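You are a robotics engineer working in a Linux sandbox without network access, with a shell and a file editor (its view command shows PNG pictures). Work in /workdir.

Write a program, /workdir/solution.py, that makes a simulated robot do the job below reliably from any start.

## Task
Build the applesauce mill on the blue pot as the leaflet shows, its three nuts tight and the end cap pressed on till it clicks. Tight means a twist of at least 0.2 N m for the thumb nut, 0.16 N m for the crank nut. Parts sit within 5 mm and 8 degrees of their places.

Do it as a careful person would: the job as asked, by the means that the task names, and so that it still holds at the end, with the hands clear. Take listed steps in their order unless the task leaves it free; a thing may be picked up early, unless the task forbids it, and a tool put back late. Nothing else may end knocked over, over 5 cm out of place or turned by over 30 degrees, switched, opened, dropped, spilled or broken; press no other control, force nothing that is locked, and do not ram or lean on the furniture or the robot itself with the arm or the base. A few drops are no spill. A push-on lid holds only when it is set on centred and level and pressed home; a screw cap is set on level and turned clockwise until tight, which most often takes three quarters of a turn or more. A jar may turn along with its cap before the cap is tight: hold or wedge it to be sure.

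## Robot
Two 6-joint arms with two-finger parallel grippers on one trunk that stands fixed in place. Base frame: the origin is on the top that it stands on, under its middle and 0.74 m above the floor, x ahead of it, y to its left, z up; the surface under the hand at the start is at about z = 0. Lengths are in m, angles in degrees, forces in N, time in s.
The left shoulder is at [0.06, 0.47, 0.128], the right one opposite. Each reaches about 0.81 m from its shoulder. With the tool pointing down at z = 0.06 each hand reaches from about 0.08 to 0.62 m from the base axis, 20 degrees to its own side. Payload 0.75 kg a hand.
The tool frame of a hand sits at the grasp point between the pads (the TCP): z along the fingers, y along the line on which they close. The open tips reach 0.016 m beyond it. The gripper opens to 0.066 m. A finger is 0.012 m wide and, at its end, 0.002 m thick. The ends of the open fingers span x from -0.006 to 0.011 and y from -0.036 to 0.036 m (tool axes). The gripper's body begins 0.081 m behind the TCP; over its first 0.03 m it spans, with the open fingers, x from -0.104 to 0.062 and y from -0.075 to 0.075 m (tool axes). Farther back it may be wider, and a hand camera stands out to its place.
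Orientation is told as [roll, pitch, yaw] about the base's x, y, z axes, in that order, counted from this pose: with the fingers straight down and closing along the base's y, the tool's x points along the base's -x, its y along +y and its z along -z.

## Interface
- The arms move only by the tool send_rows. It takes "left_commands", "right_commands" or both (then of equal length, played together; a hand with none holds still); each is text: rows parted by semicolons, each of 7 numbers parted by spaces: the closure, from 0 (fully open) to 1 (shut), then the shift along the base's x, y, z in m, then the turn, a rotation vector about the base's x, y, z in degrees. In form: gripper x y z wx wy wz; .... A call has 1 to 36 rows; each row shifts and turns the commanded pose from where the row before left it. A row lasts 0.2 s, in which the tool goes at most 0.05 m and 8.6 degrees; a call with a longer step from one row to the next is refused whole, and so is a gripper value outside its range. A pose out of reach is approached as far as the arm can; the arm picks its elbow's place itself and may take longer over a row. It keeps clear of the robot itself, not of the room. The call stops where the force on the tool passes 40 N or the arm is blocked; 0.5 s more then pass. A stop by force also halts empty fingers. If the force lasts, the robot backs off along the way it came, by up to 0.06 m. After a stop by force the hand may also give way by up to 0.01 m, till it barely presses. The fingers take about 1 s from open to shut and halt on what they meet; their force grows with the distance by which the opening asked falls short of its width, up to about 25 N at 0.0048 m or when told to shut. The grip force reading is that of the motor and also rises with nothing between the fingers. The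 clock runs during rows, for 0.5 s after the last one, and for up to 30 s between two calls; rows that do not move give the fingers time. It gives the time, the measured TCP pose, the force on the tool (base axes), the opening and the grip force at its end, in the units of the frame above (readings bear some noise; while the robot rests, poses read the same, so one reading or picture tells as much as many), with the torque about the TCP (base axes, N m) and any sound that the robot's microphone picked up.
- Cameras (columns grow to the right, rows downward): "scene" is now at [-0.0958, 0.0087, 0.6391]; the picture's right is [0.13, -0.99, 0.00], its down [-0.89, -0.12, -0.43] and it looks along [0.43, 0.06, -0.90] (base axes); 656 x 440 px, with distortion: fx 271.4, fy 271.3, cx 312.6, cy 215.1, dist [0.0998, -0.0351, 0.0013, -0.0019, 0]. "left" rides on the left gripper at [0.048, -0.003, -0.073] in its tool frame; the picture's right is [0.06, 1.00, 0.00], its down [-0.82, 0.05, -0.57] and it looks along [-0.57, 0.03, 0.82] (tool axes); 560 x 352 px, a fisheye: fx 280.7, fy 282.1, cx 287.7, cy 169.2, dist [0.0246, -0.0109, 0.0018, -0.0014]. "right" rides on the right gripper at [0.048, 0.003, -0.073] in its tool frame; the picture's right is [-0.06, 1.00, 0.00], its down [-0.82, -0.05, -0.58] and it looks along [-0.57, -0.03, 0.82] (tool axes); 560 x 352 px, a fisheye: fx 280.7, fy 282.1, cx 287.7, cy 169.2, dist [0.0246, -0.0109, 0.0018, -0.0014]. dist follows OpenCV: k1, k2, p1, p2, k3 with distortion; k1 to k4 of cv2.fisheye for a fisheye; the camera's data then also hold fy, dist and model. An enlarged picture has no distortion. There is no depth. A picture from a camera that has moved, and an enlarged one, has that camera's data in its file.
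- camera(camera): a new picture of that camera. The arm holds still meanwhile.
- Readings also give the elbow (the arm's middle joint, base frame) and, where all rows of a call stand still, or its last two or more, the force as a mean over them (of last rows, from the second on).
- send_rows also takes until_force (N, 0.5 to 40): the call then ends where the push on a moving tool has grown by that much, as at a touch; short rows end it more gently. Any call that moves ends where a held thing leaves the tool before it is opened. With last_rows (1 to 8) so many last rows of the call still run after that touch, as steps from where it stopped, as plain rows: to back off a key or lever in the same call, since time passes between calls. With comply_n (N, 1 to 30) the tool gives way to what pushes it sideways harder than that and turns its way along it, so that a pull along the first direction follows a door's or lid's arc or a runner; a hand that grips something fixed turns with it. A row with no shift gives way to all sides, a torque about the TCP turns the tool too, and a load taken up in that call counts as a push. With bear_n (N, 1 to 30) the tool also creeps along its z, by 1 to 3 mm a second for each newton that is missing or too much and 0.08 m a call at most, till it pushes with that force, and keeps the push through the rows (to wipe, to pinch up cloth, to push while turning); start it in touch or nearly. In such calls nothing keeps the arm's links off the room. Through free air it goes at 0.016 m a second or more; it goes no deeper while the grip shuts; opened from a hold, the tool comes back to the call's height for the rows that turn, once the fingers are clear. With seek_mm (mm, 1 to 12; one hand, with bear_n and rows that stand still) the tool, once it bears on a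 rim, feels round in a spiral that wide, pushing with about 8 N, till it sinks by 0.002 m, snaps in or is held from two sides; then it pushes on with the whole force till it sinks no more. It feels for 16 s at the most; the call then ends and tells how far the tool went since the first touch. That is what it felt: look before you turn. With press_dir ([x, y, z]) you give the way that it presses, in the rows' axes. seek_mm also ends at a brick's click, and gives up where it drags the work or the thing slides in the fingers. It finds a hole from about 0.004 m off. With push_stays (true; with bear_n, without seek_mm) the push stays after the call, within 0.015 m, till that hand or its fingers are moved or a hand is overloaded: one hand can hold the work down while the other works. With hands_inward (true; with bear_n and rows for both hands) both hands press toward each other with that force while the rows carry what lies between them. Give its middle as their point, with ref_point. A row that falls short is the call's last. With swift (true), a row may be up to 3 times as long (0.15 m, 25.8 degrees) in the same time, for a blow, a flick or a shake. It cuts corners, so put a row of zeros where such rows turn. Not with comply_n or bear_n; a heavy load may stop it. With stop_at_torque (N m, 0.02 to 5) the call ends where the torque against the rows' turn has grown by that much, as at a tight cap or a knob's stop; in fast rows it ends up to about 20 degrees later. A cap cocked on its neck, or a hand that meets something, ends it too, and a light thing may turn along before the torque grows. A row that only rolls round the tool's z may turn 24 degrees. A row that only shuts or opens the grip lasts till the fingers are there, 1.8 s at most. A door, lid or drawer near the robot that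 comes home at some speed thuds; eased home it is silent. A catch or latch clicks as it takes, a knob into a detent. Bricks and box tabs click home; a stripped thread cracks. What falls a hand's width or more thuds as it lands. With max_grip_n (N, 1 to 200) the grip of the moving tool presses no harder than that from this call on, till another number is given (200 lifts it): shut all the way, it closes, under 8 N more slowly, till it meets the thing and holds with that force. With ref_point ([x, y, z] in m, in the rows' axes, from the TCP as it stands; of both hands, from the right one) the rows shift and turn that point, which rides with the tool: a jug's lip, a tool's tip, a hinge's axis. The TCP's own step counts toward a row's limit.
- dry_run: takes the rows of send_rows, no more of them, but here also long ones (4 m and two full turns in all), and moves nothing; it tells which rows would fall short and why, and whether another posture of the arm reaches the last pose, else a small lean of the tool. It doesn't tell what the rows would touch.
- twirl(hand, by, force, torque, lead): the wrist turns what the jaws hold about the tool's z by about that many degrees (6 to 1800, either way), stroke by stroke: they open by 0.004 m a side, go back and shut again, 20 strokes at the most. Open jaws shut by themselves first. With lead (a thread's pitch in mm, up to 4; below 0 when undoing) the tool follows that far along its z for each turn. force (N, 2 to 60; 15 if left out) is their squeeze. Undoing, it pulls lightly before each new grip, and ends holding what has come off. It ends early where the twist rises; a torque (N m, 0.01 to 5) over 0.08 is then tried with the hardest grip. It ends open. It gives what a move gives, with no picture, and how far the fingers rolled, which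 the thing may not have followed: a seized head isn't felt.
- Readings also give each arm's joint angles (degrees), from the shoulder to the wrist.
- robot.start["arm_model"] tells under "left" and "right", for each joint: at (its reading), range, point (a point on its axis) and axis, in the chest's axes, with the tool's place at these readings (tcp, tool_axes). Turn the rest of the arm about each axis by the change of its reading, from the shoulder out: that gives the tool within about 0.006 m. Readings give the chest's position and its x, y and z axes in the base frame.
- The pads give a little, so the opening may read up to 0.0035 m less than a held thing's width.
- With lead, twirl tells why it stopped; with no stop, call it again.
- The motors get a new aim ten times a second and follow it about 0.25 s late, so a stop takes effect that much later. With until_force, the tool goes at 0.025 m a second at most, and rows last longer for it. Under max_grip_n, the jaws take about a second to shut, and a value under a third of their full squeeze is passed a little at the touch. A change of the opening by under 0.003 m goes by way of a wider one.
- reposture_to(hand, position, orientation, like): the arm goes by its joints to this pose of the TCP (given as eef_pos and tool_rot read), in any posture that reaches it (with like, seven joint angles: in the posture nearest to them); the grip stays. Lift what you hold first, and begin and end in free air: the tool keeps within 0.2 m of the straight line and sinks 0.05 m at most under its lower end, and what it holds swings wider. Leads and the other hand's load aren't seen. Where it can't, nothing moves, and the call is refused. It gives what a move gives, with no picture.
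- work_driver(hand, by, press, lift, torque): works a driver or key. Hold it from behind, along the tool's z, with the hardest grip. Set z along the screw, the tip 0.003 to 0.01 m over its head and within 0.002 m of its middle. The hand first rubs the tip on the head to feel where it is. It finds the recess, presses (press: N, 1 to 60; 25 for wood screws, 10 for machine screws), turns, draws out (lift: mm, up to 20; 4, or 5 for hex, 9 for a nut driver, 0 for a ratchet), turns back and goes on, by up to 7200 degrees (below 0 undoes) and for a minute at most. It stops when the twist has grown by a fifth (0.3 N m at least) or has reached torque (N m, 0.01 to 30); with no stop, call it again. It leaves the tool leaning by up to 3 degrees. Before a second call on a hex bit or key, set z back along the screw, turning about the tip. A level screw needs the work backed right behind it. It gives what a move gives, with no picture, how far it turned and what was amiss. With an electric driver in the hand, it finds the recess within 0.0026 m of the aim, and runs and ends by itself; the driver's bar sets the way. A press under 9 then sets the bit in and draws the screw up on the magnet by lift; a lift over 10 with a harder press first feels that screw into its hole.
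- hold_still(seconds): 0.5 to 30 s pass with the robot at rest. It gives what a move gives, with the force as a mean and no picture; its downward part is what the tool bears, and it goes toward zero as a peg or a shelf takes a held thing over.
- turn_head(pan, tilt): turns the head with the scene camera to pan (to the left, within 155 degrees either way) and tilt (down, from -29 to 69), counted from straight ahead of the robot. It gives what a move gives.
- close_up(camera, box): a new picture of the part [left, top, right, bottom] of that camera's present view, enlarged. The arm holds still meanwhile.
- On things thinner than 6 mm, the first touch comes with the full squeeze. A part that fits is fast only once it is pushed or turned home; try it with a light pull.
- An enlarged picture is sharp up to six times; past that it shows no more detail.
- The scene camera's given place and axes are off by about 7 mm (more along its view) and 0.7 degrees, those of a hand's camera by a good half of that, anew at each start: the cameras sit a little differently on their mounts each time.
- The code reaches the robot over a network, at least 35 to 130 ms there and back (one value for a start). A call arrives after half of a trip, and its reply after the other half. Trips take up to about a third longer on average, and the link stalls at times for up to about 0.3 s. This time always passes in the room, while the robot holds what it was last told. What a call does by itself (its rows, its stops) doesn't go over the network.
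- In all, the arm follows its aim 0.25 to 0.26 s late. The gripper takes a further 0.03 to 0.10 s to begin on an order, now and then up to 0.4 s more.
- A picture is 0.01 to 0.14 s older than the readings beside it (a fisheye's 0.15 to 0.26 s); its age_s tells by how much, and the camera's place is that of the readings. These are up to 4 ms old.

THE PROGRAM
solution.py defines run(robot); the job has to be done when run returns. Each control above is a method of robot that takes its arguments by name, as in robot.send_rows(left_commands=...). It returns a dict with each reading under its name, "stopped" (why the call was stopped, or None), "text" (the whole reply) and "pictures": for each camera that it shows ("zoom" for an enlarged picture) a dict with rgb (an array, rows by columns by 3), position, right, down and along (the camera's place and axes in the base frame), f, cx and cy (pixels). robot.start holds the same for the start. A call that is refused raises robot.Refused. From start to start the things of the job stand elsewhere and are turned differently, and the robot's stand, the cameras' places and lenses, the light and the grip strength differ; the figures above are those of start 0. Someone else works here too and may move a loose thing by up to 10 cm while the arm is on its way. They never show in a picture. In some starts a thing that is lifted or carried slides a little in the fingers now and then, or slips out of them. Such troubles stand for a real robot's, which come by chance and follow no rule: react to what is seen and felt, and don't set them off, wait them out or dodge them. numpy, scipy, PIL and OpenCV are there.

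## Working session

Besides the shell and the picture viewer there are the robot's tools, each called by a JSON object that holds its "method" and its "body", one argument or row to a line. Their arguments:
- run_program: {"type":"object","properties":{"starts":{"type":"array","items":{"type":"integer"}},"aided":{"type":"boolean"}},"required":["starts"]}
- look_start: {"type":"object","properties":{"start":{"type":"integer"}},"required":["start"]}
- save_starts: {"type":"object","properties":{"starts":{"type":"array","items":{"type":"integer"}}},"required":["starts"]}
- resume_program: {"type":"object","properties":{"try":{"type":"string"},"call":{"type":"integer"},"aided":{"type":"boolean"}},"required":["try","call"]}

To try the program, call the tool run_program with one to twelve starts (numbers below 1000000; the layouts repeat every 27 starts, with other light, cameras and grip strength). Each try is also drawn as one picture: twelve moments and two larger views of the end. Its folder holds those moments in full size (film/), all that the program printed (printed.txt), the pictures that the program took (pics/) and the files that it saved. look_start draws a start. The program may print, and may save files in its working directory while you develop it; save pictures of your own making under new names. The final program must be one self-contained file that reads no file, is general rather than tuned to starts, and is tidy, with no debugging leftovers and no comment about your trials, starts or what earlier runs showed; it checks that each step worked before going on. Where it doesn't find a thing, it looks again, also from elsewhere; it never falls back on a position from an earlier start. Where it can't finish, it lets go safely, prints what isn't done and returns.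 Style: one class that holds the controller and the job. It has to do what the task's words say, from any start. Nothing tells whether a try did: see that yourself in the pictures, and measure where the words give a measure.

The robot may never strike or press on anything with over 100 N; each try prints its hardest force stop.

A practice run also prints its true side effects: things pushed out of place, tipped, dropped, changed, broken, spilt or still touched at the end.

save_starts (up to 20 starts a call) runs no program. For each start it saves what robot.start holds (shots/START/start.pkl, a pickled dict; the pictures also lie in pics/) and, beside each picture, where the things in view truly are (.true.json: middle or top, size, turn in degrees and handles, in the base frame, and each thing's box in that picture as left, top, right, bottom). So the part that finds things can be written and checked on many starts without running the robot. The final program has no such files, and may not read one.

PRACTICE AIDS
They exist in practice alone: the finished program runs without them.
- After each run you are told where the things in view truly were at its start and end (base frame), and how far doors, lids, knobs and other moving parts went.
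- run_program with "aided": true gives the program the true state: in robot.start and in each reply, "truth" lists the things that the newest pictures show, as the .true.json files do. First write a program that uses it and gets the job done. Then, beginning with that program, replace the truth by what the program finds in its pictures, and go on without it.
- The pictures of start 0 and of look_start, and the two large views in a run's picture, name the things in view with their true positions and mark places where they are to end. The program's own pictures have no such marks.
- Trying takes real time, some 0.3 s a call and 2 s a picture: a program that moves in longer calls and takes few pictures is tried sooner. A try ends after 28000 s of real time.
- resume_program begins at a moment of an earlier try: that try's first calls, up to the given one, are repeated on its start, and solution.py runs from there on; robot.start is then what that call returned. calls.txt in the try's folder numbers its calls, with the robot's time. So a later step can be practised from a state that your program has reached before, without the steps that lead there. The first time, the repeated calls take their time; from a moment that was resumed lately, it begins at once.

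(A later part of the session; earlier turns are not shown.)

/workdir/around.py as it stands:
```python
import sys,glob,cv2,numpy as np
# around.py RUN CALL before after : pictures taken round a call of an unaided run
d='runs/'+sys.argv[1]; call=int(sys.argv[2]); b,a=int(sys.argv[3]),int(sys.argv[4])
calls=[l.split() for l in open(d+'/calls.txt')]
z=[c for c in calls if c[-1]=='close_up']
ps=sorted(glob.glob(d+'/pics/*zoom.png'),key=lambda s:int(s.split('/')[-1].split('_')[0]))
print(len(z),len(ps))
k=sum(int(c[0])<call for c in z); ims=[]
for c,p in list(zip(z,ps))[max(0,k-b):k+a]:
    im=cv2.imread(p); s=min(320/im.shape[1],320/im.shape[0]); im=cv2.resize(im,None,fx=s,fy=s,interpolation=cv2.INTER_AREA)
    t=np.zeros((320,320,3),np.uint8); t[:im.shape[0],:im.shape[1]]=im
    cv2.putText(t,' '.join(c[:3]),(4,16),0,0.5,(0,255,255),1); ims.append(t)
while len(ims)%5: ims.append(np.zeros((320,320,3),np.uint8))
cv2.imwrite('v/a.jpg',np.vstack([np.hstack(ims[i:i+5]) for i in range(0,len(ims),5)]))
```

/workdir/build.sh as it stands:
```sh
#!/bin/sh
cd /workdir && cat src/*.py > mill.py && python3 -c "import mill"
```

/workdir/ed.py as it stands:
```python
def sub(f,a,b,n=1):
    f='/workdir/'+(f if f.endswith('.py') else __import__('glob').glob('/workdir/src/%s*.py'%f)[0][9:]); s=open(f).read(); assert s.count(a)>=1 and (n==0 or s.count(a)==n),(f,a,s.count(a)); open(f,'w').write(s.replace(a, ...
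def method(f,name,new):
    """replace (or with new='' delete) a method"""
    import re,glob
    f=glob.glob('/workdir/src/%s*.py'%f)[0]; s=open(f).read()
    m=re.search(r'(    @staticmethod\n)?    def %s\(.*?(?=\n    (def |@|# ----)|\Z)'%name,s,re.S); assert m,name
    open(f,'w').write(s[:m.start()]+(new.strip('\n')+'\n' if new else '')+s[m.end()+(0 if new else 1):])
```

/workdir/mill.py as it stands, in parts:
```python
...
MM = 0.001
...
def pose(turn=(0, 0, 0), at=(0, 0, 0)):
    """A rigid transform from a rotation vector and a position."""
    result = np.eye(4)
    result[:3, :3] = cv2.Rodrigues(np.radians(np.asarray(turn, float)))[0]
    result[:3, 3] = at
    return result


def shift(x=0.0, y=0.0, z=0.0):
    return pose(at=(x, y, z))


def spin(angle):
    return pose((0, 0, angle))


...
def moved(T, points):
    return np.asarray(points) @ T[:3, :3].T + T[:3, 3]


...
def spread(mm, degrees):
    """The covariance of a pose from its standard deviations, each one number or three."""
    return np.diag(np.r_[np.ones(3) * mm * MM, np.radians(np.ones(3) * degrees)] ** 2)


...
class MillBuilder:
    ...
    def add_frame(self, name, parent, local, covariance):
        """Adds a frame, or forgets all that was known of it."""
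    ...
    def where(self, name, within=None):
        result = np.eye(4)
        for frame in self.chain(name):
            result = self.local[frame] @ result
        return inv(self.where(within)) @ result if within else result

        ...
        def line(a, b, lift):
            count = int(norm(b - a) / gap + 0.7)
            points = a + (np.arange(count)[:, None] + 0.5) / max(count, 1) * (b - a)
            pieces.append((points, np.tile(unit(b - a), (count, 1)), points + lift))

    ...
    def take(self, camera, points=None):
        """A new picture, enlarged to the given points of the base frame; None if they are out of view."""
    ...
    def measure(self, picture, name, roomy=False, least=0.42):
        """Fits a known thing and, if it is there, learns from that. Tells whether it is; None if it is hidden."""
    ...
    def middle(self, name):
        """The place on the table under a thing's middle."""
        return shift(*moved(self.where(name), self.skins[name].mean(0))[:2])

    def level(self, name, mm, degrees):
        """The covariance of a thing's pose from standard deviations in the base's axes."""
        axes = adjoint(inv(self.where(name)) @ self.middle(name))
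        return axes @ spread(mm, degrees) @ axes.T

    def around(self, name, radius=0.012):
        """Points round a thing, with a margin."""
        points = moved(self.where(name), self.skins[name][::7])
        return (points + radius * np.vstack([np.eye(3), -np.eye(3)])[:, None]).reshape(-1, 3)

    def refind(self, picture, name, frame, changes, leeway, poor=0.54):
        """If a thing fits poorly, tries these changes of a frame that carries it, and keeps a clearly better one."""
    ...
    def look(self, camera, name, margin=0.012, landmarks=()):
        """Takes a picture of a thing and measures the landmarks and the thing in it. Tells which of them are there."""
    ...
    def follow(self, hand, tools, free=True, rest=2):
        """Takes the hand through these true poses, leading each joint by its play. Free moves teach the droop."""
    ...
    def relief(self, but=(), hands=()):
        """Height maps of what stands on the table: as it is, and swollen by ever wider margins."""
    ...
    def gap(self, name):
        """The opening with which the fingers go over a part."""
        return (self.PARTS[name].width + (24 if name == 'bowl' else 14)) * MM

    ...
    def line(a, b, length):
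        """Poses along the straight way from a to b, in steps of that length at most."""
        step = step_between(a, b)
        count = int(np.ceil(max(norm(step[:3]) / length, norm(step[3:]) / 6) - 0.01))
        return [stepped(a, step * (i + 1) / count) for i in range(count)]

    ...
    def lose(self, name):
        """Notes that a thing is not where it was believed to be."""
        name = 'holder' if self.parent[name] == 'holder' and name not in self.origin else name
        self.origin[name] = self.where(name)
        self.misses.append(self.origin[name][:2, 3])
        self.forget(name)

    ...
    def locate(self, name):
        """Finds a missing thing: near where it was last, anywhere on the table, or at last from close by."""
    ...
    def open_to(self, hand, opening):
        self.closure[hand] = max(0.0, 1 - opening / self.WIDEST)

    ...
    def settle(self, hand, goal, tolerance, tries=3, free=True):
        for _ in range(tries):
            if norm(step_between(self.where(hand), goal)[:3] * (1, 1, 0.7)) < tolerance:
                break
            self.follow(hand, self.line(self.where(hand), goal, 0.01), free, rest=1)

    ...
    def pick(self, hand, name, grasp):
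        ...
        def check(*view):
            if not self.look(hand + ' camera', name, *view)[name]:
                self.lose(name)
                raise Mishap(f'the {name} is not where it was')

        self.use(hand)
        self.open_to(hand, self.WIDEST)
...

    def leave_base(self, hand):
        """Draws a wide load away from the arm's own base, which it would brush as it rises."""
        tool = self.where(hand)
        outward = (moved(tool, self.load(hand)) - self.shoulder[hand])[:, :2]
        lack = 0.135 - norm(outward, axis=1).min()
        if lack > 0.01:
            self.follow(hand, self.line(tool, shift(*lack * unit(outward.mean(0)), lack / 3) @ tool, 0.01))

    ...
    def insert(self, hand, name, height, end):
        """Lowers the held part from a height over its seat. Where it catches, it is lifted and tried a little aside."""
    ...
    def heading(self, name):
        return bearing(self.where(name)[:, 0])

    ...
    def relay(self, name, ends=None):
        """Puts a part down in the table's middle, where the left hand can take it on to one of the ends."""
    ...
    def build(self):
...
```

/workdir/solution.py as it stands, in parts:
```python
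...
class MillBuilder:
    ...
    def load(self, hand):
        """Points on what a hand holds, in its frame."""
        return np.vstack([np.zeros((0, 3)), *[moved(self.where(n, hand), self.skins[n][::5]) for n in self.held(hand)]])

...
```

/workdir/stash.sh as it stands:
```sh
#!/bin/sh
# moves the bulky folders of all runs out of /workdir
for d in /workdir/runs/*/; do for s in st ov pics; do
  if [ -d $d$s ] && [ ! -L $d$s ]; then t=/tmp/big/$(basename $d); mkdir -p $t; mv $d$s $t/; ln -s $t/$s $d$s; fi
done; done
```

View /workdir/v/b.jpg

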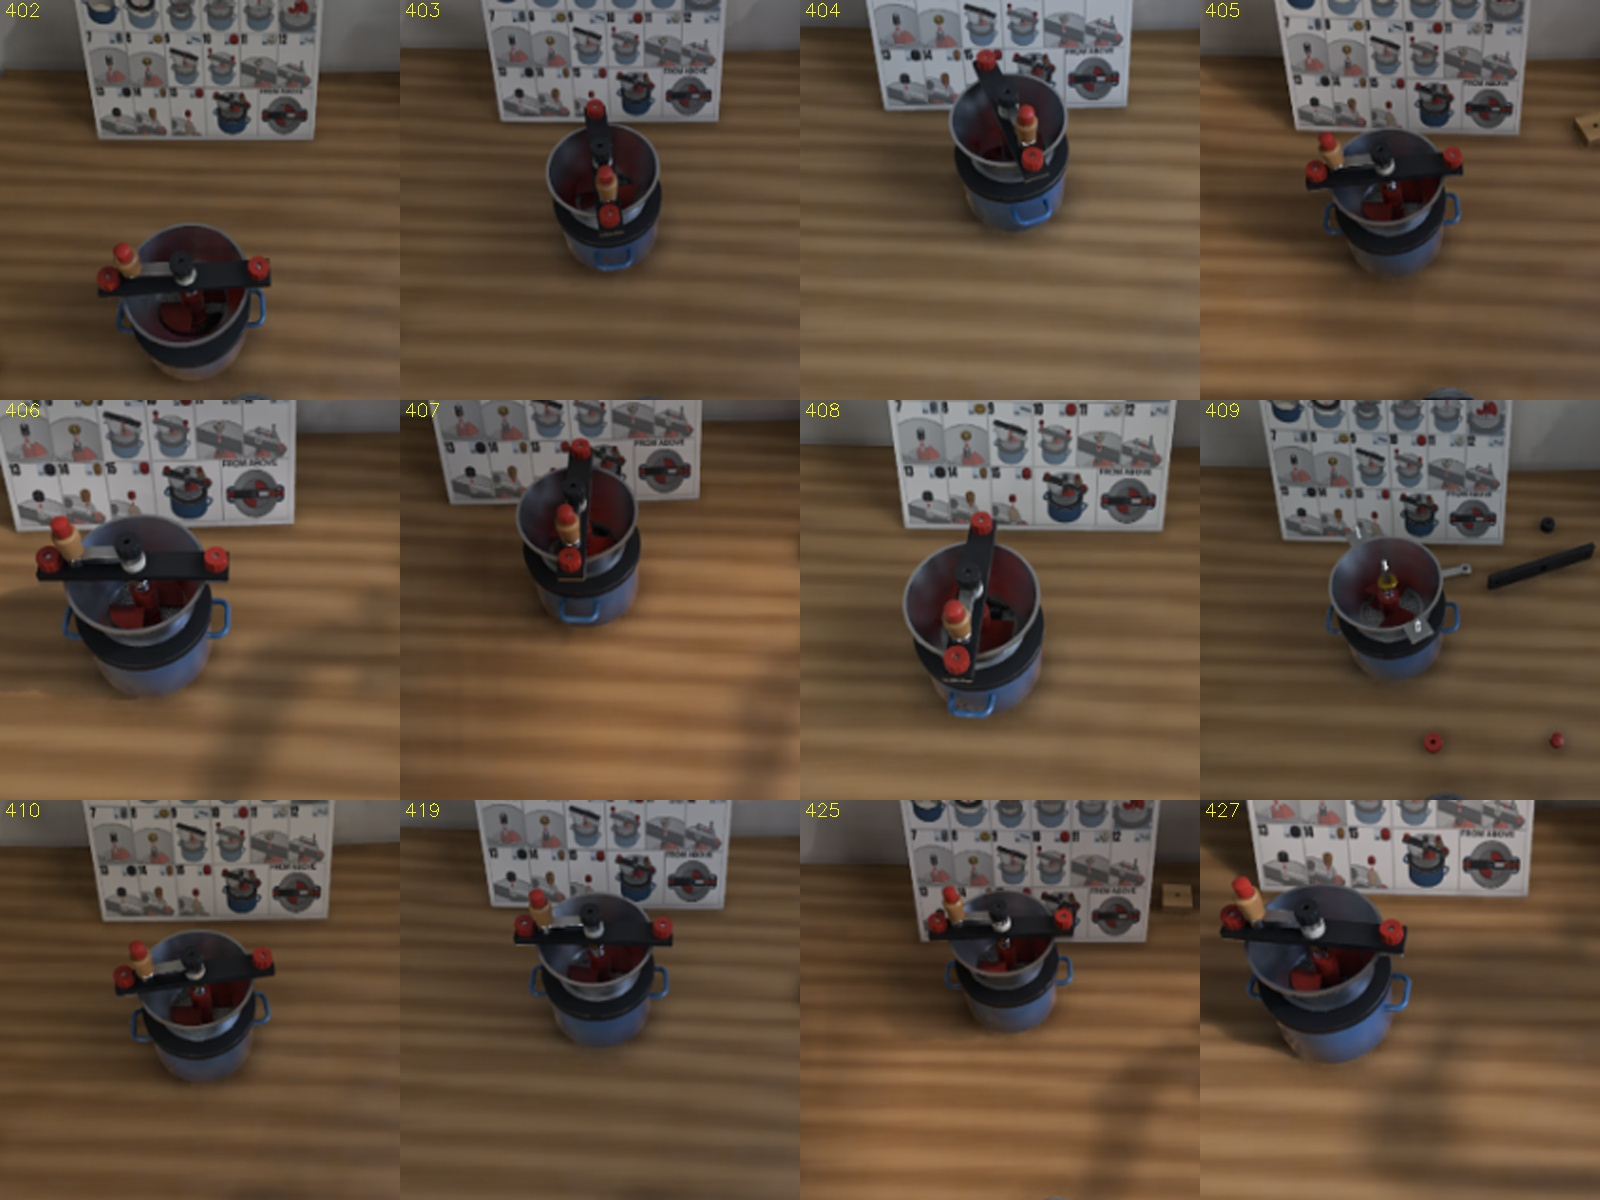

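View /workdir/v/a.jpg

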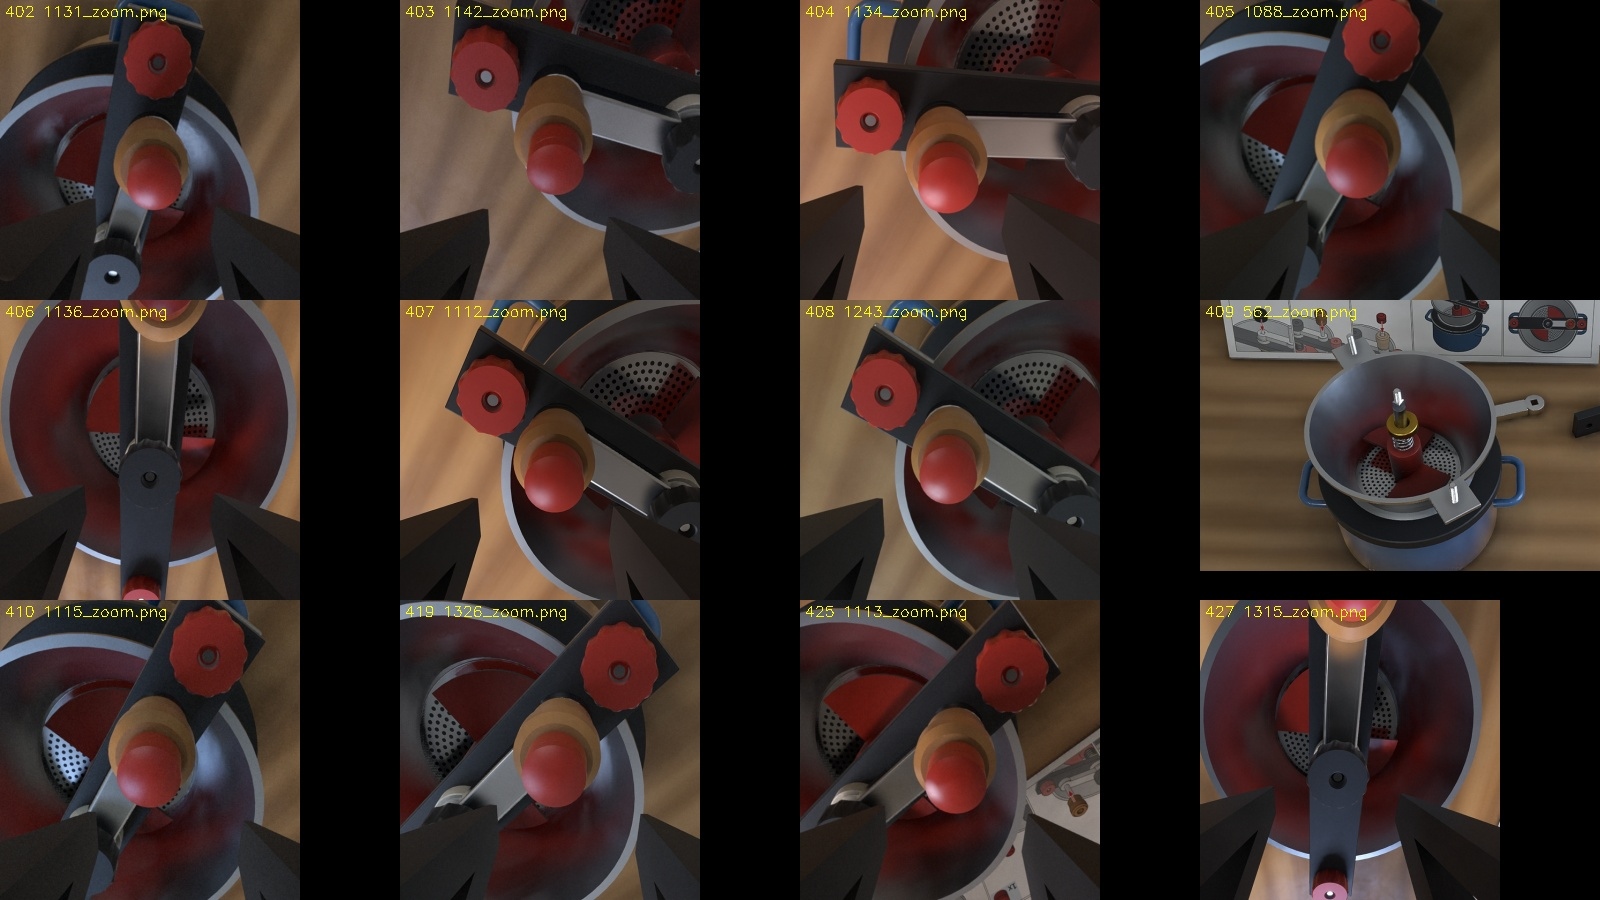

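View /workdir/v/c.jpg

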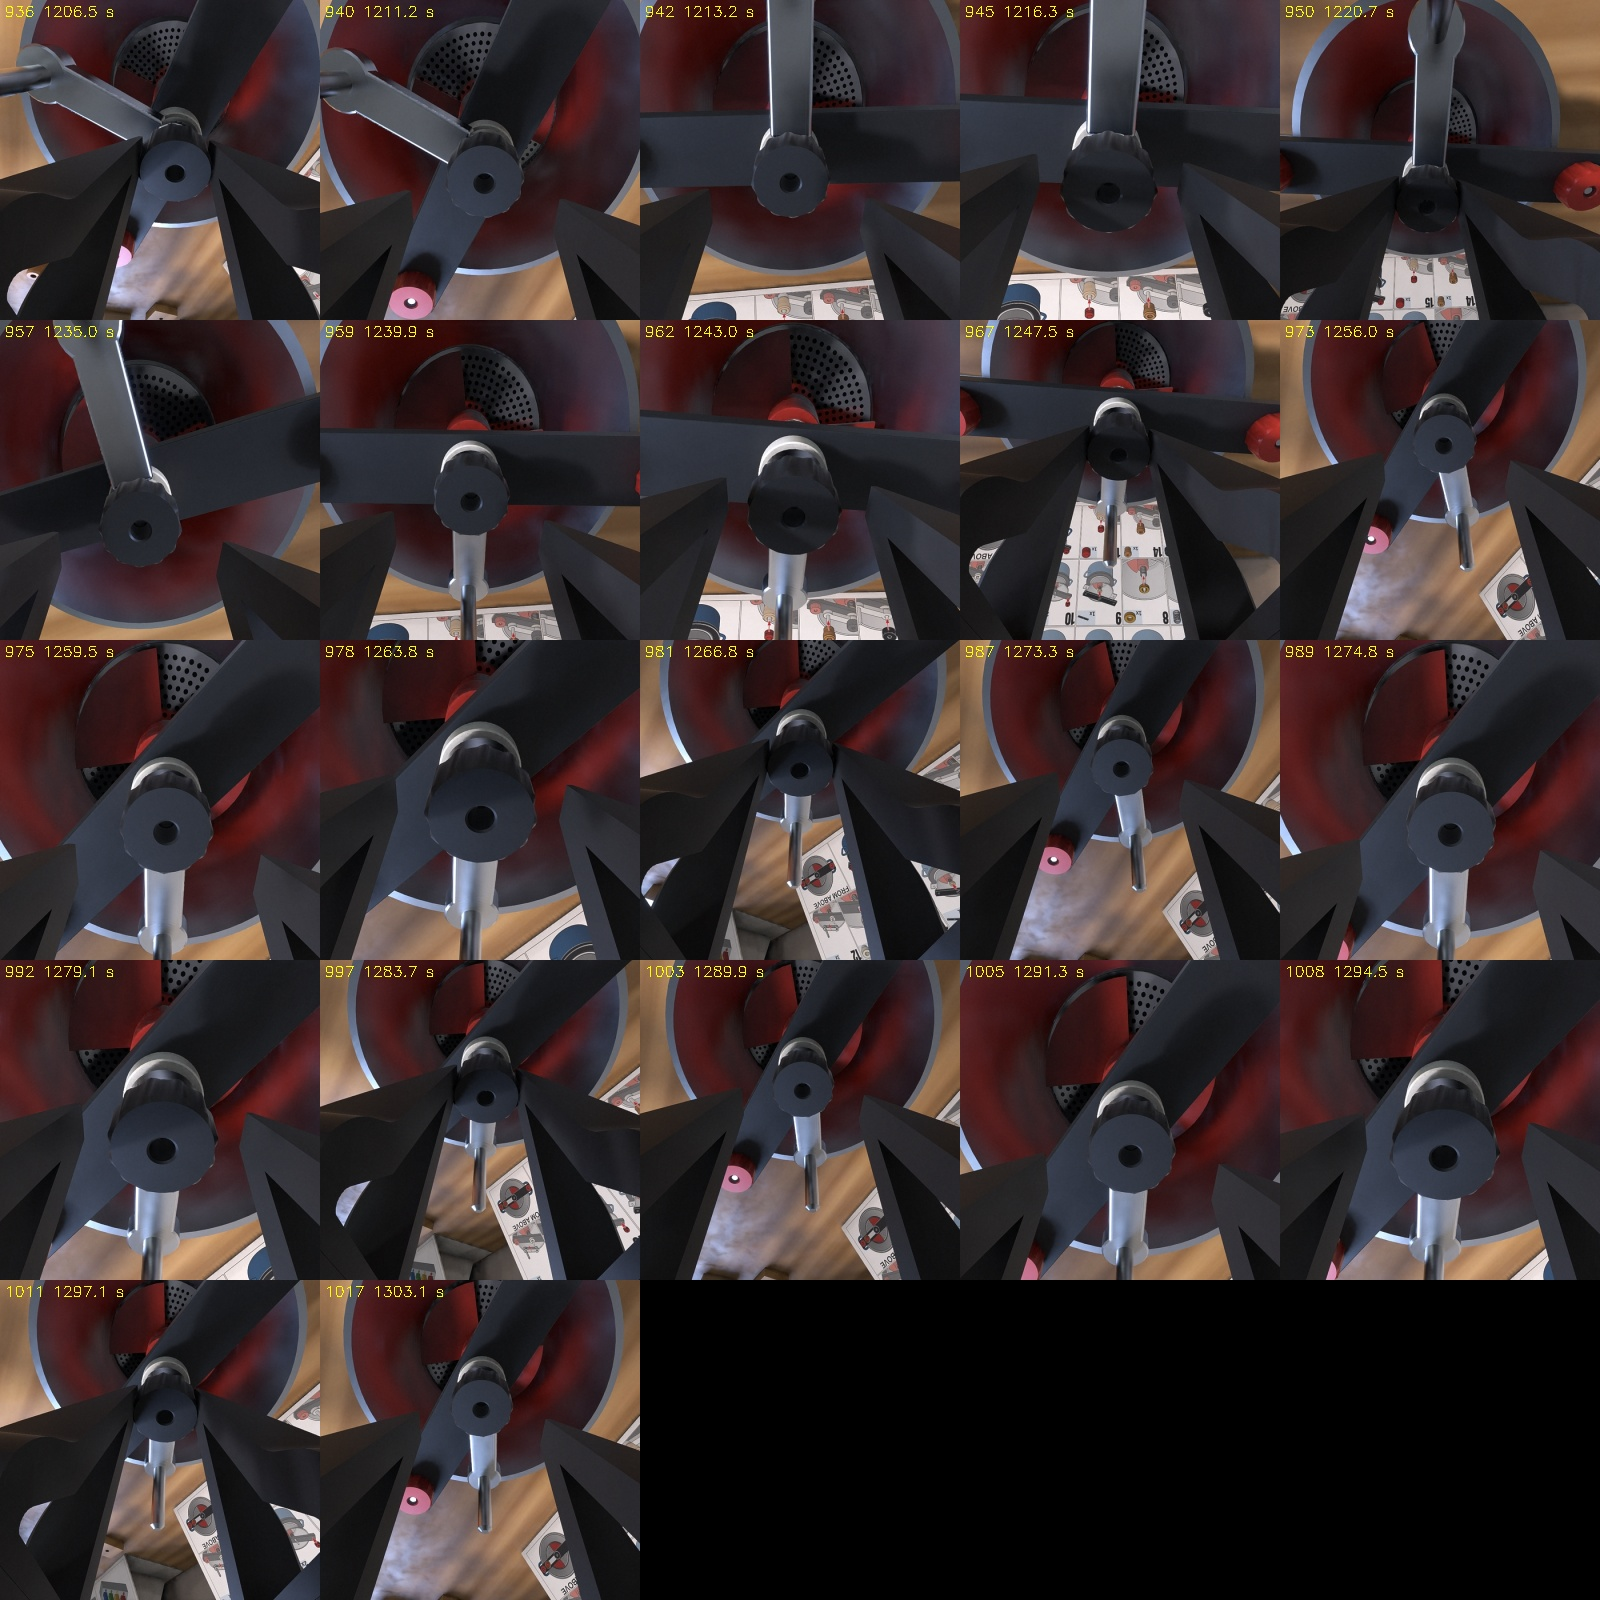

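```bash
cd /workdir; python - <<'EOF'
import numpy as np
N=None
# pot collar bowl sieve spindle paddle spring washer bar bush cranknut | crank yaw, grip, cap, nut, nut | yaws pot bowl spindle paddle bar
D={402:([(151,85),(151,84),(152,83),(152,81),(152,82),(152,81),(152,81),(153,82),(152,82),(152,83),(153,84)],(153,115,90),(152,144),(153,146),(146,172),(158,-7),(-88,94,-92,89,94)),
403:([(312,62),(314,62),(314,63),(316,64),(314,64),(316,64),(315,63),(314,63),(314,64),(314,63),(312,63)],(281,57,-170),(251,51),(251,51),(226,49),(403,78),(-173,-171,102,-170,10)),
404:([(380,69),(382,69),(383,69),(385,70),(383,69),(385,69),N,(383,69),(383,69),(382,68),(381,68)],(353,54,-154),(326,41),(324,40),(467,103),(300,34),(20,-157,21,21,23)),
405:([(288,87),(290,86),(291,85),(291,83),N,(292,84),(292,85),(291,86),(291,86),(292,86),(292,88)],(290,119,94),(288,149),(288,151),(279,174),(302,-5),(-85,-83,N,91,-83)),
406:([(292,126),(293,125),(294,124),(294,123),(295,124),(295,123),(296,124),(295,125),(295,124),(295,125),(296,127)],(296,158,90),(296,188),(296,189),(294,214),(295,34),(-89,-90,-89,89,-89)),
407:([(380,96),(382,96),(382,96),(384,96),(382,96),(383,96),N,(381,95),(382,96),(381,96),(379,96)],(348,96,180),(318,96),(316,96),(472,96),(292,95),(178,-180,0,179,0)),
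408:([(274,90),(275,90),(275,91),(277,91),(275,91),(276,90),(276,91),(275,91),(275,91),(274,91),(273,91)],(242,93,175),(213,96),(211,96),(185,98),(365,85),(-5,176,-4,175,-4)),
410:([(301,84),(303,83),(302,81),(303,79),(302,80),(302,80),(302,79),(302,80),(302,80),(302,81),(301,82)],(295,112,99),(290,142),(290,142),(289,170),(316,-8),(-82,-82,93,89,98)),
419:([(348,75),(350,74),(351,73),(352,71),N,(352,72),(352,72),N,(352,73),(352,74),(352,76)],(352,107,90),(351,137),(352,138),(352,-17),(351,163),(-90,-90,N,83,90)),
425:([(377,72),(379,73),(380,75),(380,73),N,(380,73),(381,74),(380,75),(380,74),(380,75),(379,76)],(380,107,89),(380,136),(381,138),(378,164),(382,-15),(92,91,N,89,92)),
427:([(338,160),(340,160),(341,159),(341,158),(341,159),(341,158),(341,159),(340,159),(341,159),(340,159),(340,161)],(344,192,84),(347,222),(347,223),(331,70),(351,249),(-96,-97,-6,-99,84))}
w=lambda a,p:(a+p/2)%p-p/2
d=lambda a,b:float(np.hypot(*np.subtract(a,b)))
base=[N,0,1,2,3,4,4,4,2,8,4]
for s,(P,c,g,cap,n1,n2,(yp,yb,ys,ypd,ybar)) in D.items():
    Q=[p or P[6] or P[5] for p in P]
    own=max(d(Q[i],Q[base[i]]) for i in range(1,11) if P[i]); pot=max(d(p,P[0]) for p in P if p)
    print(s,'on own base %.1f'%max(own,d(g,cap),abs(d(n1,P[8])-90),abs(d(n2,P[8])-90)),'from pot axis %.1f'%pot,'bar/handles',w(ybar-yp,180),'crank/bar',w(c[2]-ybar,180),'crank/spindle',ys is not N and w(c[2]-ys,90),'paddle/spindle',ys is not N and w(ypd-ys,90))
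EOF
cmp solution.py runs/051_start402/solution.py && echo same; wc -l solution.py; grep -n "open(\|pickle\|truth\|imwrite\|^import\|^from\|print(" solution.py; grep -n -i "#.*\(run \|start [0-9]\|trial\|earlier\)" solution.py; for s in 403:326 410:46 419:371 427:411; do python around.py 051_start${s%:*} ${s#*:} 1 0 >/dev/null; cp v/a.jpg v/s${s%:*}.jpg; done; python -c "
import cv2,numpy as np
cv2.imwrite('v/a.jpg',np.hstack([cv2.imread(f'v/s{s}.jpg')[:,:320] for s in (403,410,419,427)]))"
```

```text
402 on own base 2.2 from pot axis 4.1 bar/handles 2.0 crank/bar -4.0 crank/spindle 2.0 paddle/spindle 1.0
403 on own base 2.2 from pot axis 4.5 bar/handles 3.0 crank/bar 0.0 crank/spindle -2.0 paddle/spindle -2.0
404 on own base 2.2 from pot axis 5.1 bar/handles 3.0 crank/bar 3.0 crank/spindle 5.0 paddle/spindle 0.0
405 on own base 3.0 from pot axis 5.0 bar/handles 2.0 crank/bar -3.0 crank/spindle False paddle/spindle False
406 on own base 3.2 from pot axis 4.5 bar/handles 0.0 crank/bar -1.0 crank/spindle -1.0 paddle/spindle -2.0
407 on own base 3.0 from pot axis 4.0 bar/handles 2.0 crank/bar 0.0 crank/spindle 0.0 paddle/spindle -1.0
408 on own base 2.0 from pot axis 3.2 bar/handles 1.0 crank/bar -1.0 crank/spindle -1.0 paddle/spindle -1.0
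410 on own base 2.2 from pot axis 5.4 bar/handles 0.0 crank/bar 1.0 crank/spindle 6.0 paddle/spindle -4.0
419 on own base 4.0 from pot axis 5.7 bar/handles 0.0 crank/bar 0.0 crank/spindle False paddle/spindle False
425 on own base 2.8 from pot axis 4.5 bar/handles 0.0 crank/bar -3.0 crank/spindle False paddle/spindle False
427 on own base 2.2 from pot axis 3.6 bar/handles 0.0 crank/bar 0.0 crank/spindle 0.0 paddle/spindle -3.0
same
2056 solution.py
7:import itertools
8:from collections import namedtuple
10:import cv2
11:import numpy as np
12:from numpy.linalg import inv, norm
13:from scipy.spatial import ConvexHull, KDTree
14:from scipy.spatial.transform import Rotation
2022:        print(f'Setback: {problem}.')
2052:        print('Not done: ' + '; '.join(undone) + '.' if undone else 'The mill is built.')
```

View /workdir/v/a.jpg

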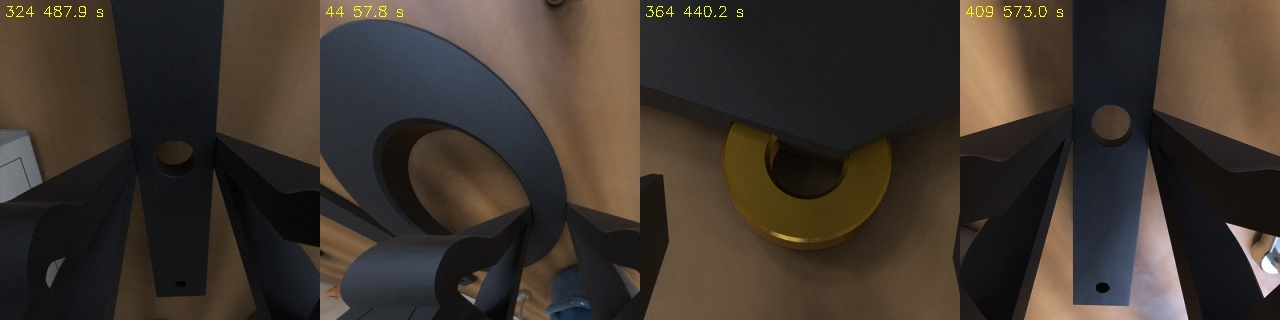

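```bash
cd /workdir; grep -n "def refind" -A22 src/20_vision.py; grep -n "def measure" -A30 src/20_vision.py; grep -n "def around" -A8 src/20_vision.py;  grep -n "def level" -A6 src/*.py; grep -n "def leeway" -A14 src/*.py; grep -n "def toppled" -A4 src/*.py; grep -n "'bar': \[" -A2 src/00_head.py; grep -n "PAD =" src/00_head.py; sed -n 1,75p dev.py; sed -n 348,358p runs/051_start409/calls.txt
```

```text
299:    def refind(self, picture, name, frame, changes, leeway, poor=0.54):
300-        """If a thing fits poorly, tries these changes of a frame that carries it, and keeps a clearly better one."""
301-        camera, before, covariance = picture['camera'], self.local[frame], self.cov.copy()
302-
303-        def evidence(change, level=0.5 if name == 'spindle' else 0.55):
304-            self.local[frame] = before @ change
305-            found = self.fit(picture, name, self.where(name, camera), self.doubt(name, camera))
306-            return (found['support'] - level).sum() if found and len(found['support']) > 55 else 0
307-
308-        if evidence(np.eye(4), poor) < 0:
309-            strict = evidence(np.eye(4))
310-            self.loosen(frame, leeway)
311-            loose, scores = evidence(np.eye(4)), [evidence(change) for change in changes]
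312-            for change, score, rival in ((changes[np.argmax(scores)], max(scores), loose), (np.eye(4), loose, strict)):
313-                if score > max(rival, 0) * 1.3 + 10:
314-                    self.local[frame] = before @ change
315-                    return
316-        self.local[frame], self.cov = before, covariance
317-
318-    def regain(self, camera, name):
319-        """Looks for a part that has slid or swung a long way in the fingers. Tells whether it is still there."""
320-        picture, pads = self.take(camera, self.around(name, 0.02)), inv(self.local[name]) @ shift(*self.PAD)
321-        slips = [shift(z=-drop * MM) @ pads @ pose((0, swing, 0)) @ inv(pads)
244:    def measure(self, picture, name, roomy=False, least=0.42):
245-        """Fits a known thing and, if it is there, learns from that. Tells whether it is; None if it is hidden."""
246-        def merit(fit):
247-            share = fit['support'].sum() / max(len(fit['support']), len(found['support']))
248-            return share - 0.02 * max(0, fit['surprise'] ** 2 - 4) * bool(self.parent[name])
249-
250-        camera = picture['camera']
251-        expected, doubt = self.where(name, camera), self.doubt(name, camera)
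252-        found = self.fit(picture, name, expected, doubt)
253-        if found is None:
254-            return None
255-        if roomy and (found['quality'] < 0.85 or found['surprise'] > 4):
256-            leeway = self.leeway(name)
257-            tries = [self.fit(picture, name, expected, doubt + leeway) for _ in range(2)]
258-            shifted = max(filter(None, tries), key=merit, default=None)
259-            handicap = np.interp(found['surprise'], (3.5, 4, 5.5, 6), (0.1, 0, -0.04, -1))
260-            if shifted and shifted['quality'] > 0.5 and merit(shifted) > found['quality'] + handicap:
261-                self.loosen(name, leeway * max(1, shifted['surprise'] / 2) ** (0 if self.parent[name] else 4))
262-                found = shifted
263-        plain = found['quality'] > 0.8 and len(found['support']) > 100
264-        least -= self.vagueness(name) or 0.02 * self.setbacks * (roomy and name in self.mill())
265-        there = bool(found['quality'] > least and found['surprise'] < (10 if plain else 6))
266-        if there and (roomy or found['surprise'] < np.interp(found['quality'], (0.55, 0.8, 0.81), (2.5, 6, 10))):
267-            self.learn(name, camera, found['information'], found['pull'])
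268-        return there
269-
270-    def vagueness(self, name):
271-        """How much worse the spring fits than a solid thing, the more so when its coils are seen from the side."""
272-        return 0.1 * (1 + self.toppled(name)) * (name == 'spring')
273-
274-    def leeway(self, name):
294:    def around(self, name, radius=0.012):
295-        """Points round a thing, with a margin."""
296-        points = moved(self.where(name), self.skins[name][::7])
297-        return (points + radius * np.vstack([np.eye(3), -np.eye(3)])[:, None]).reshape(-1, 3)
298-
299-    def refind(self, picture, name, frame, changes, leeway, poor=0.54):
300-        """If a thing fits poorly, tries these changes of a frame that carries it, and keeps a clearly better one."""
301-        camera, before, covariance = picture['camera'], self.local[frame], self.cov.copy()
302-
src/20_vision.py:289:    def level(self, name, mm, degrees):
src/20_vision.py-290-        """The covariance of a thing's pose from standard deviations in the base's axes."""
src/20_vision.py-291-        axes = adjoint(inv(self.where(name)) @ self.middle(name))
src/20_vision.py-292-        return axes @ spread(mm, degrees) @ axes.T
src/20_vision.py-293-
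src/20_vision.py-294-    def around(self, name, radius=0.012):
src/20_vision.py-295-        """Points round a thing, with a margin."""
src/20_vision.py:274:    def leeway(self, name):
src/20_vision.py-275-        """How far a thing may have moved unnoticed, in the fingers or where it stands."""
src/20_vision.py-276-        if self.parent[name] in self.HANDS:
src/20_vision.py-277-            pivot = adjoint(inv(self.local[name]) @ shift(*self.PAD))
src/20_vision.py-278-            return pivot @ spread((4, 0.3, 4), (2, 8, 2)) @ pivot.T
src/20_vision.py-279-        turn = 8 if name not in self.PARTS or self.PARTS[name].period or self.toppled(name) else 0
src/20_vision.py-280-        return spread((2, 2, 3), (2, 2, turn)) if self.parent[name] else self.level(name, (6, 6, 0), (0, 0, turn))
src/20_vision.py-281-
src/20_vision.py-282-    def toppled(self, name):
src/20_vision.py-283-        return lean(self.where(name)) > 30
src/20_vision.py-284-
src/20_vision.py-285-    def middle(self, name):
src/20_vision.py-286-        """The place on the table under a thing's middle."""
src/20_vision.py-287-        return shift(*moved(self.where(name), self.skins[name].mean(0))[:2])
src/20_vision.py-288-
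src/20_vision.py:282:    def toppled(self, name):
src/20_vision.py-283-        return lean(self.where(name)) > 30
src/20_vision.py-284-
src/20_vision.py-285-    def middle(self, name):
src/20_vision.py-286-        """The place on the table under a thing's middle."""
198:        'bar': [*box(-104, 104, 16, 0, 10), *bore(3.6, 10, 90), *bore(3.6, 10, -90), *bore(8.3, 10)],
199-        'first thumb nut': [lathe((3.3, 0), (12.4, 0), (12.15, 14), (3.3, 14))],
200-        'second thumb nut': [lathe((3.3, 0), (12.4, 0), (12.15, 14), (3.3, 14))],
261:    PAD = np.array([0.002, 0, 0.012])
import sys,pickle,time,os; sys.path.insert(0,'/workdir')
from mill import *
np.set_printoptions(precision=2,suppress=True,linewidth=200)
NAMES={'enamel pot':'pot','pot collar':'collar','mill bowl':'bowl','sieve disc':'sieve','spindle':'spindle','spindle holder':'holder','sweep paddle':'paddle','spring':'spring','thrust washer':'washer','bridge bar':'bar','bearing bush':'bush','crank':'crank','wooden grip':'grip','thumb nut':'first thumb nut','crank nut':'crank nut','end cap':'cap'}
def truth_poses(truth):
    out={}
    for t in truth:
        n=NAMES.get(t['name'])
        if not n: continue
        if n in out: n='second thumb nut'
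        T=shift(*t['centre'][:2],t['foot_top_z'][0])@spin(t['yaw'])
        out[n]=T@shift(-.0301) if n=='crank' else T
    return out
def overlay(m,pic,founds,label=''):
    im=cv2.cvtColor(np.clip(pic['rgb']*min(3,235/np.percentile(pic['rgb'],99)),0,255).astype(np.uint8),cv2.COLOR_RGB2BGR)
    for i,(n,f) in enumerate(founds):
        if f is None: continue
        for p,s in zip(f['pixels'],f['support']):
            cv2.circle(im,(int(round(p[0]*8)),int(round(p[1]*8))),6,(0,255,0) if s>.4 else (255,0,255),-1,cv2.LINE_AA,3)
        t='%s q%.2f s%.1f'%(n,f['quality'],f['surprise'])
        cv2.putText(im,t,(4,34+16*i),0,.5,(0,0,0),3); cv2.putText(im,t,(4,34+16*i),0,.5,(0,255,255),1)
    cv2.putText(im,label,(4,16),0,.5,(0,0,0),3); cv2.putText(im,label,(4,16),0,.5,(255,255,255),1)
    return im

class Counted:
    def __init__(self,robot,owner,n=0): self._r=robot; self._o=owner; self.n=n; self.start=robot.start; self.Refused=robot.Refused; self.truth={}; self.seen={}; self.t=0; self.wall={}
    def __getattr__(self,k):
        f=getattr(self._r,k)
        def g(**kw):
            t=time.time(); r=f(**kw); self.n+=1; self.wall[k]=self.wall.get(k,0)+time.time()-t
            if r.get('truth'): self.truth=r['truth']
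            for t in self.truth:
                o=self.seen.get((t['name'],0,0,0)); n=NAMES.get(t['name'])
                if o and n and norm(np.subtract(o['centre'],t['centre']))>.006 and max(t['foot_top_z'][0],o['foot_top_z'][0])<.002 and self._o.parent.get(n) not in('left','right'): self._o.log('MOVED',n,o['centre'],t['centre'],t['tilt'])
                self.seen[t['name'],*np.round(t['centre'],2)*('thumb' in t['name'])]=t
            self.t=r.get('time_s',self.t)
            if k not in('camera','close_up','dry_run'):
                extra=[l for l in r['text'].split('\n') if l and not l.startswith(('left_','right_','time_s','chest','head pan','truth','left joints allow','right joints allow','stops so far'))]
                extra=[l for l in extra if not l.startswith(('Done','All '))or len(l)>40]
                if r['stopped'] or extra: self._o.log('   TEXT',k,r['stopped'],extra)
            return r
        return g
class Dev(MillBuilder):
    def __init__(self,robot,state=None):
        self.f=open('log.txt','w',buffering=1); self.pic=None; os.makedirs('ov',exist_ok=True); os.makedirs('st',exist_ok=True); self.t0=time.time(); self.watching=None; self.ctx={}
        if state:
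            st=pickle.load(open('/workdir/runs/'+state,'rb'))
            class R: start=pickle.load(open('/workdir/shots/0/start.pkl','rb'))
            super().__init__(R); self.robot=Counted(robot,self,st.pop('n')); self.__dict__.update(st)
        else: super().__init__(Counted(robot,self))
    def log(self,*a): print('%d %.0f'%(self.robot.n,self.robot.t),*a,file=self.f)
    def state(self,but=()): return dict({k:v for k,v in self.__dict__.items() if k not in ('f','pic','fs','tiles','first_tiles','robot','skins','body','finger','t0','random',*but)},n=self.robot.n)
    def save(self,tag,**ctx):
        self.ctx=ctx; pickle.dump(self.state(),open('st/%s.pkl'%tag.replace(' ','_'),'wb')); self.log('SAVE',tag,'wall %.0f'%(time.time()-self.t0))
    def flush(self):
        if self.pic is not None:
            cv2.imwrite('ov/%04d.jpg'%self.pic['n'],overlay(self,self.pic,self.fs,'%d %s'%(self.pic['n'],self.pic['camera'])))
            self.log(' PIC',self.pic['n'],self.pic['camera'][:5],'; '.join('%s q%.2f s%.1f n%d'%(n,f['quality'],f['surprise'],len(f['pixels'])) for n,f in self.fs if f))
        self.pic=None
    def take(self,camera,points=None):
        self.flush(); self.pic=super().take(camera,points); self.fs=[]
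        if self.pic:
            self.pic['n']=self.robot.n
            pickle.dump(dict(self.state(('lens','unknown')),pic={k:(cv2.imencode('.jpg',v,[1,97])[1] if k=='rgb' else v) for k,v in self.pic.items() if k!='smooth'}),open('st/p%04d.pkl'%self.robot.n,'wb'))
        return self.pic
    def fit(self,*a,**k):
        f=super().fit(*a,**k); self.tried=getattr(self,'tried',[])[-3:]+[f]; return f
    def learn(self,name,within,information,pull):
        self.used=next((f for f in getattr(self,'tried',[]) if f and f['information'] is information),None); super().learn(name,within,information,pull)
    def measure(self,pic,name,*a,**k):
        self.tried=[]; self.used=None; r=super().measure(pic,name,*a,**k); f=self.used or (self.tried or [None])[0]
        self.fs.append((name+('' if r else '!')+('*' if self.used and f is not self.tried[0] else ''),f)); self.tried=[]; self.used=None; return r
    def look(self,*a,**k):
        r=super().look(*a,**k); self.flush(); self.off(); return r
    def off(self,*a):
348 498.6 s close_up
349 501.4 s send_rows
350 503.0 s hold_still
351 504.2 s send_rows
352 505.0 s reposture_to
353 506.2 s send_rows
354 507.0 s reposture_to
355 512.1 s send_rows
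356 512.9 s reposture_to
357 513.0 s close_up
358 513.1 s close_up
```

```bash
cd /workdir; ./stash.sh; cat > e12.py <<'EOF'
from ed import *
sub('60',"""            if not self.look(hand + ' camera', name, *view)[name]:
                self.lose(name)
""","""            if not self.look(hand + ' camera', name, *view)[name]:
                if name == 'bar' and self.setbacks:
                    self.tip_bar(hand, grasp)
                self.lose(name)
""")
sub('60',"""    def leave_base(self, hand):
""",'''    def tip_bar(self, hand, grasp):
        """If the hand's camera shows the bar standing on its edge, a finger tips it over to the freer side."""
        def flat(aside=0.0, height=0.0):
            return self.middle('bar') @ spin(self.heading('bar')) @ shift(0, aside, height)

        def strain(aside):
            return self.strain(hand, flat(aside) @ grasp, self.gap('bar'), 0.04, self.relief(but=['bar']),
                               moved(inv(grasp), self.skins['bar'][::5]))

        picture = self.take(hand + ' camera', self.around('bar', 0.04))
        self.local['bar'] = flat() @ pose((90, 0, 0), (0, 0.005, 0.016))
        self.add_frame('bar', None, self.local['bar'], self.level('bar', (4, 4, 0.2), (0.3, 0.3, 3)))
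        slides = [shift(x, 0, z) for x, z in itertools.product((-0.012, 0, 0.012), np.arange(-0.032, 0.033, 0.008))]
        self.refind(picture, 'bar', 'bar', slides, spread(0, 0), poor=0.9)
        if self.measure(picture, 'bar', roomy=True, least=0.6):
            self.open_to(hand, 0.036)
            for height in (0.04, 0.022):
                self.settle(hand, flat(0, height) @ grasp, 0.001, 2)
            goal = flat(min((0.03, -0.03), key=strain), 0.022) @ grasp
            self.follow(hand, self.line(self.where(hand), goal, 0.003), False)

    def leave_base(self, hand):
''')
EOF
python e12.py; ./build.sh; awk 'length>120' mill.py; cat > edge_.py <<'EOF'
import sys; sys.path.insert(0,'/workdir')
from dev import *
class E(Dev):
    SOUGHT=('leaflet','other leaflet','bar','holder','crank nut','cap','grip')
    def hunt(self,*a): pass
    def chart_clutter(self,tiles):
        self.add_frame('pot',None,pose((0,0,-90),(.294,.085,0)),spread(3,1))
        for n in ('collar','bowl'): self.add_frame(n,self.PARTS[n].base,shift(*np.multiply(self.PARTS[n].seat,MM))@spin(-58*(n=='bowl')),spread(1,1))
        super().chart_clutter(tiles)
    def again(self):
        if 'bar' not in self.local: self.locate('bar')
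        self.relay('bar')
    def steps(self):
        yield 'find',self.survey
        yield 'relay',self.again
def run(robot):
    E(robot).build()
EOF
cp edge_.py solution.py
```

```text
(no output)
```

{"method": "resume_program", "body": {
  "try": "051_start409",
  "call": 356,
  "aided": true
}}

```text
start 409: the program crashed; ended at 513 s after 0 calls; force stops 0; side effects: none; picture: runs/052_start409/film.png
truly, at the start (base frame, m): enamel pot middle [0.294, 0.085, 0.04], turned -90.0 degrees; pot collar middle [0.275, -0.144, 0.009], turned -85.0 degrees; mill bowl middle [0.393, 0.345, 0.051], turned -90.0 degrees; sieve disc middle [0.229, 0.301, 0.011], turned 153.0 degrees; spindle middle [0.382, -0.337, 0.06], turned -66.0 degrees; sweep paddle middle [0.27, -0.323, 0.02], turned -8.0 degrees; spring middle [0.514, -0.321, 0.012], turned 120.0 degrees; thrust washer middle [0.25, 0.451, 0.004], turned -41.0 degrees; bridge bar middle [0.413, -0.168, 0.005], turned -90.0 degrees; bearing bush middle [0.026, 0.285, 0.009], turned 13.0 degrees; crank middle [0.421, -0.003, 0.025], turned 105.0 degrees; wooden grip middle [0.03, -0.128, 0.016], turned 145.0 degrees; thumb nut middle [0.122, 0.02, 0.007], turned 129.0 degrees; thumb nut middle [0.415, 0.198, 0.007], turned 109.0 degrees; crank nut middle [0.534, -0.196, 0.008], turned -43.0 degrees; end cap middle [0.127, -0.161, 0.008], turned -127.0 degrees
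truly, at the end (base frame, m): enamel pot middle [0.294, 0.085, 0.04], turned -90.0 degrees; pot collar middle [0.294, 0.084, 0.083], turned -128.0 degrees; mill bowl middle [0.293, 0.085, 0.125], turned -148.0 degrees; sieve disc middle [0.293, 0.087, 0.089], turned 141.0 degrees; spindle middle [0.292, 0.085, 0.139], turned -28.0 degrees; sweep paddle middle [0.292, 0.086, 0.102], turned -28.0 degrees; spring middle [0.293, 0.086, 0.134], turned -126.0 degrees; thrust washer middle [0.292, 0.084, 0.149], turned -93.0 degrees; bridge bar middle [0.429, -0.171, 0.016], turned -70.0 degrees; bearing bush middle [0.026, 0.285, 0.009], turned 13.0 degrees; crank middle [0.421, -0.003, 0.025], turned 105.0 degrees; wooden grip middle [0.03, -0.128, 0.016], turned 145.0 degrees; thumb nut middle [0.122, 0.02, 0.007], turned 129.0 degrees; thumb nut middle [0.415, 0.198, 0.007], turned 109.0 degrees; crank nut middle [0.534, -0.196, 0.008], turned -43.0 degrees; end cap middle [0.127, -0.161, 0.008], turned -127.0 degrees
Traceback (most recent call last):
  File "solution.py", line 17, in run
    E(robot).build()
    ~^^^^^^^
  File "/workdir/dev.py", line 50, in __init__
    else: super().__init__(Counted(robot,self))
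          ~~~~~~~~~~~~~~~~^^^^^^^^^^^^^^^^^^^^^
  File "/workdir/mill.py", line 278, in __init__
    self.given_mount = {h: inv(self.read[h]) @ self.given_pose(start['pictures'][h]) for h in self.HANDS}
                                                               ~~~~~~~~~~~~~~~~~^^^
KeyError: 'left'
```

```bash
cd /workdir; python - <<'EOF'
from ed import *
sub('edge_.py',"    E(robot).build()","""    s0=pickle.load(open('/workdir/shots/0/start.pkl','rb'))
    robot.start.setdefault('arm_model',s0['arm_model'])
    robot.start['pictures']={c:robot.camera(camera=c)['pictures'][c] for c in ('scene','left','right')}
    E(robot).build()""")
EOF
cp edge_.py solution.py
```

```text
(no output)
```

{"method": "resume_program", "body": {
  "try": "051_start409",
  "call": 356,
  "aided": true
}}

```text
start 409: the program ran to its end; ended at 634 s after 104 calls; force stops 0; side effects: none; picture: runs/053_start409/film.png
truly, at the start (base frame, m): enamel pot middle [0.294, 0.085, 0.04], turned -90.0 degrees; pot collar middle [0.275, -0.144, 0.009], turned -85.0 degrees; mill bowl middle [0.393, 0.345, 0.051], turned -90.0 degrees; sieve disc middle [0.229, 0.301, 0.011], turned 153.0 degrees; spindle middle [0.382, -0.337, 0.06], turned -66.0 degrees; sweep paddle middle [0.27, -0.323, 0.02], turned -8.0 degrees; spring middle [0.514, -0.321, 0.012], turned 120.0 degrees; thrust washer middle [0.25, 0.451, 0.004], turned -41.0 degrees; bridge bar middle [0.413, -0.168, 0.005], turned -90.0 degrees; bearing bush middle [0.026, 0.285, 0.009], turned 13.0 degrees; crank middle [0.421, -0.003, 0.025], turned 105.0 degrees; wooden grip middle [0.03, -0.128, 0.016], turned 145.0 degrees; thumb nut middle [0.122, 0.02, 0.007], turned 129.0 degrees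; thumb nut middle [0.415, 0.198, 0.007], turned 109.0 degrees; crank nut middle [0.534, -0.196, 0.008], turned -43.0 degrees; end cap middle [0.127, -0.161, 0.008], turned -127.0 degrees
truly, at the end (base frame, m): enamel pot middle [0.294, 0.085, 0.04], turned -90.0 degrees; pot collar middle [0.294, 0.084, 0.083], turned -128.0 degrees; mill bowl middle [0.293, 0.085, 0.125], turned -148.0 degrees; sieve disc middle [0.293, 0.087, 0.089], turned 141.0 degrees; spindle middle [0.292, 0.085, 0.139], turned -28.0 degrees; sweep paddle middle [0.292, 0.086, 0.102], turned -28.0 degrees; spring middle [0.293, 0.086, 0.134], turned -126.0 degrees; thrust washer middle [0.292, 0.084, 0.149], turned -93.0 degrees; bridge bar middle [0.197, -0.077, 0.005], turned -30.0 degrees; bearing bush middle [0.026, 0.285, 0.009], turned 13.0 degrees; crank middle [0.421, -0.003, 0.025], turned 105.0 degrees; wooden grip middle [0.03, -0.128, 0.016], turned 145.0 degrees; thumb nut middle [0.122, 0.02, 0.007], turned 129.0 degrees; thumb nut middle [0.415, 0.198, 0.007], turned 109.0 degrees; crank nut middle [0.534, -0.196, 0.008], turned -43.0 degrees; end cap middle [0.127, -0.161, 0.008], turned -127.0 degrees
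The mill is built.
```

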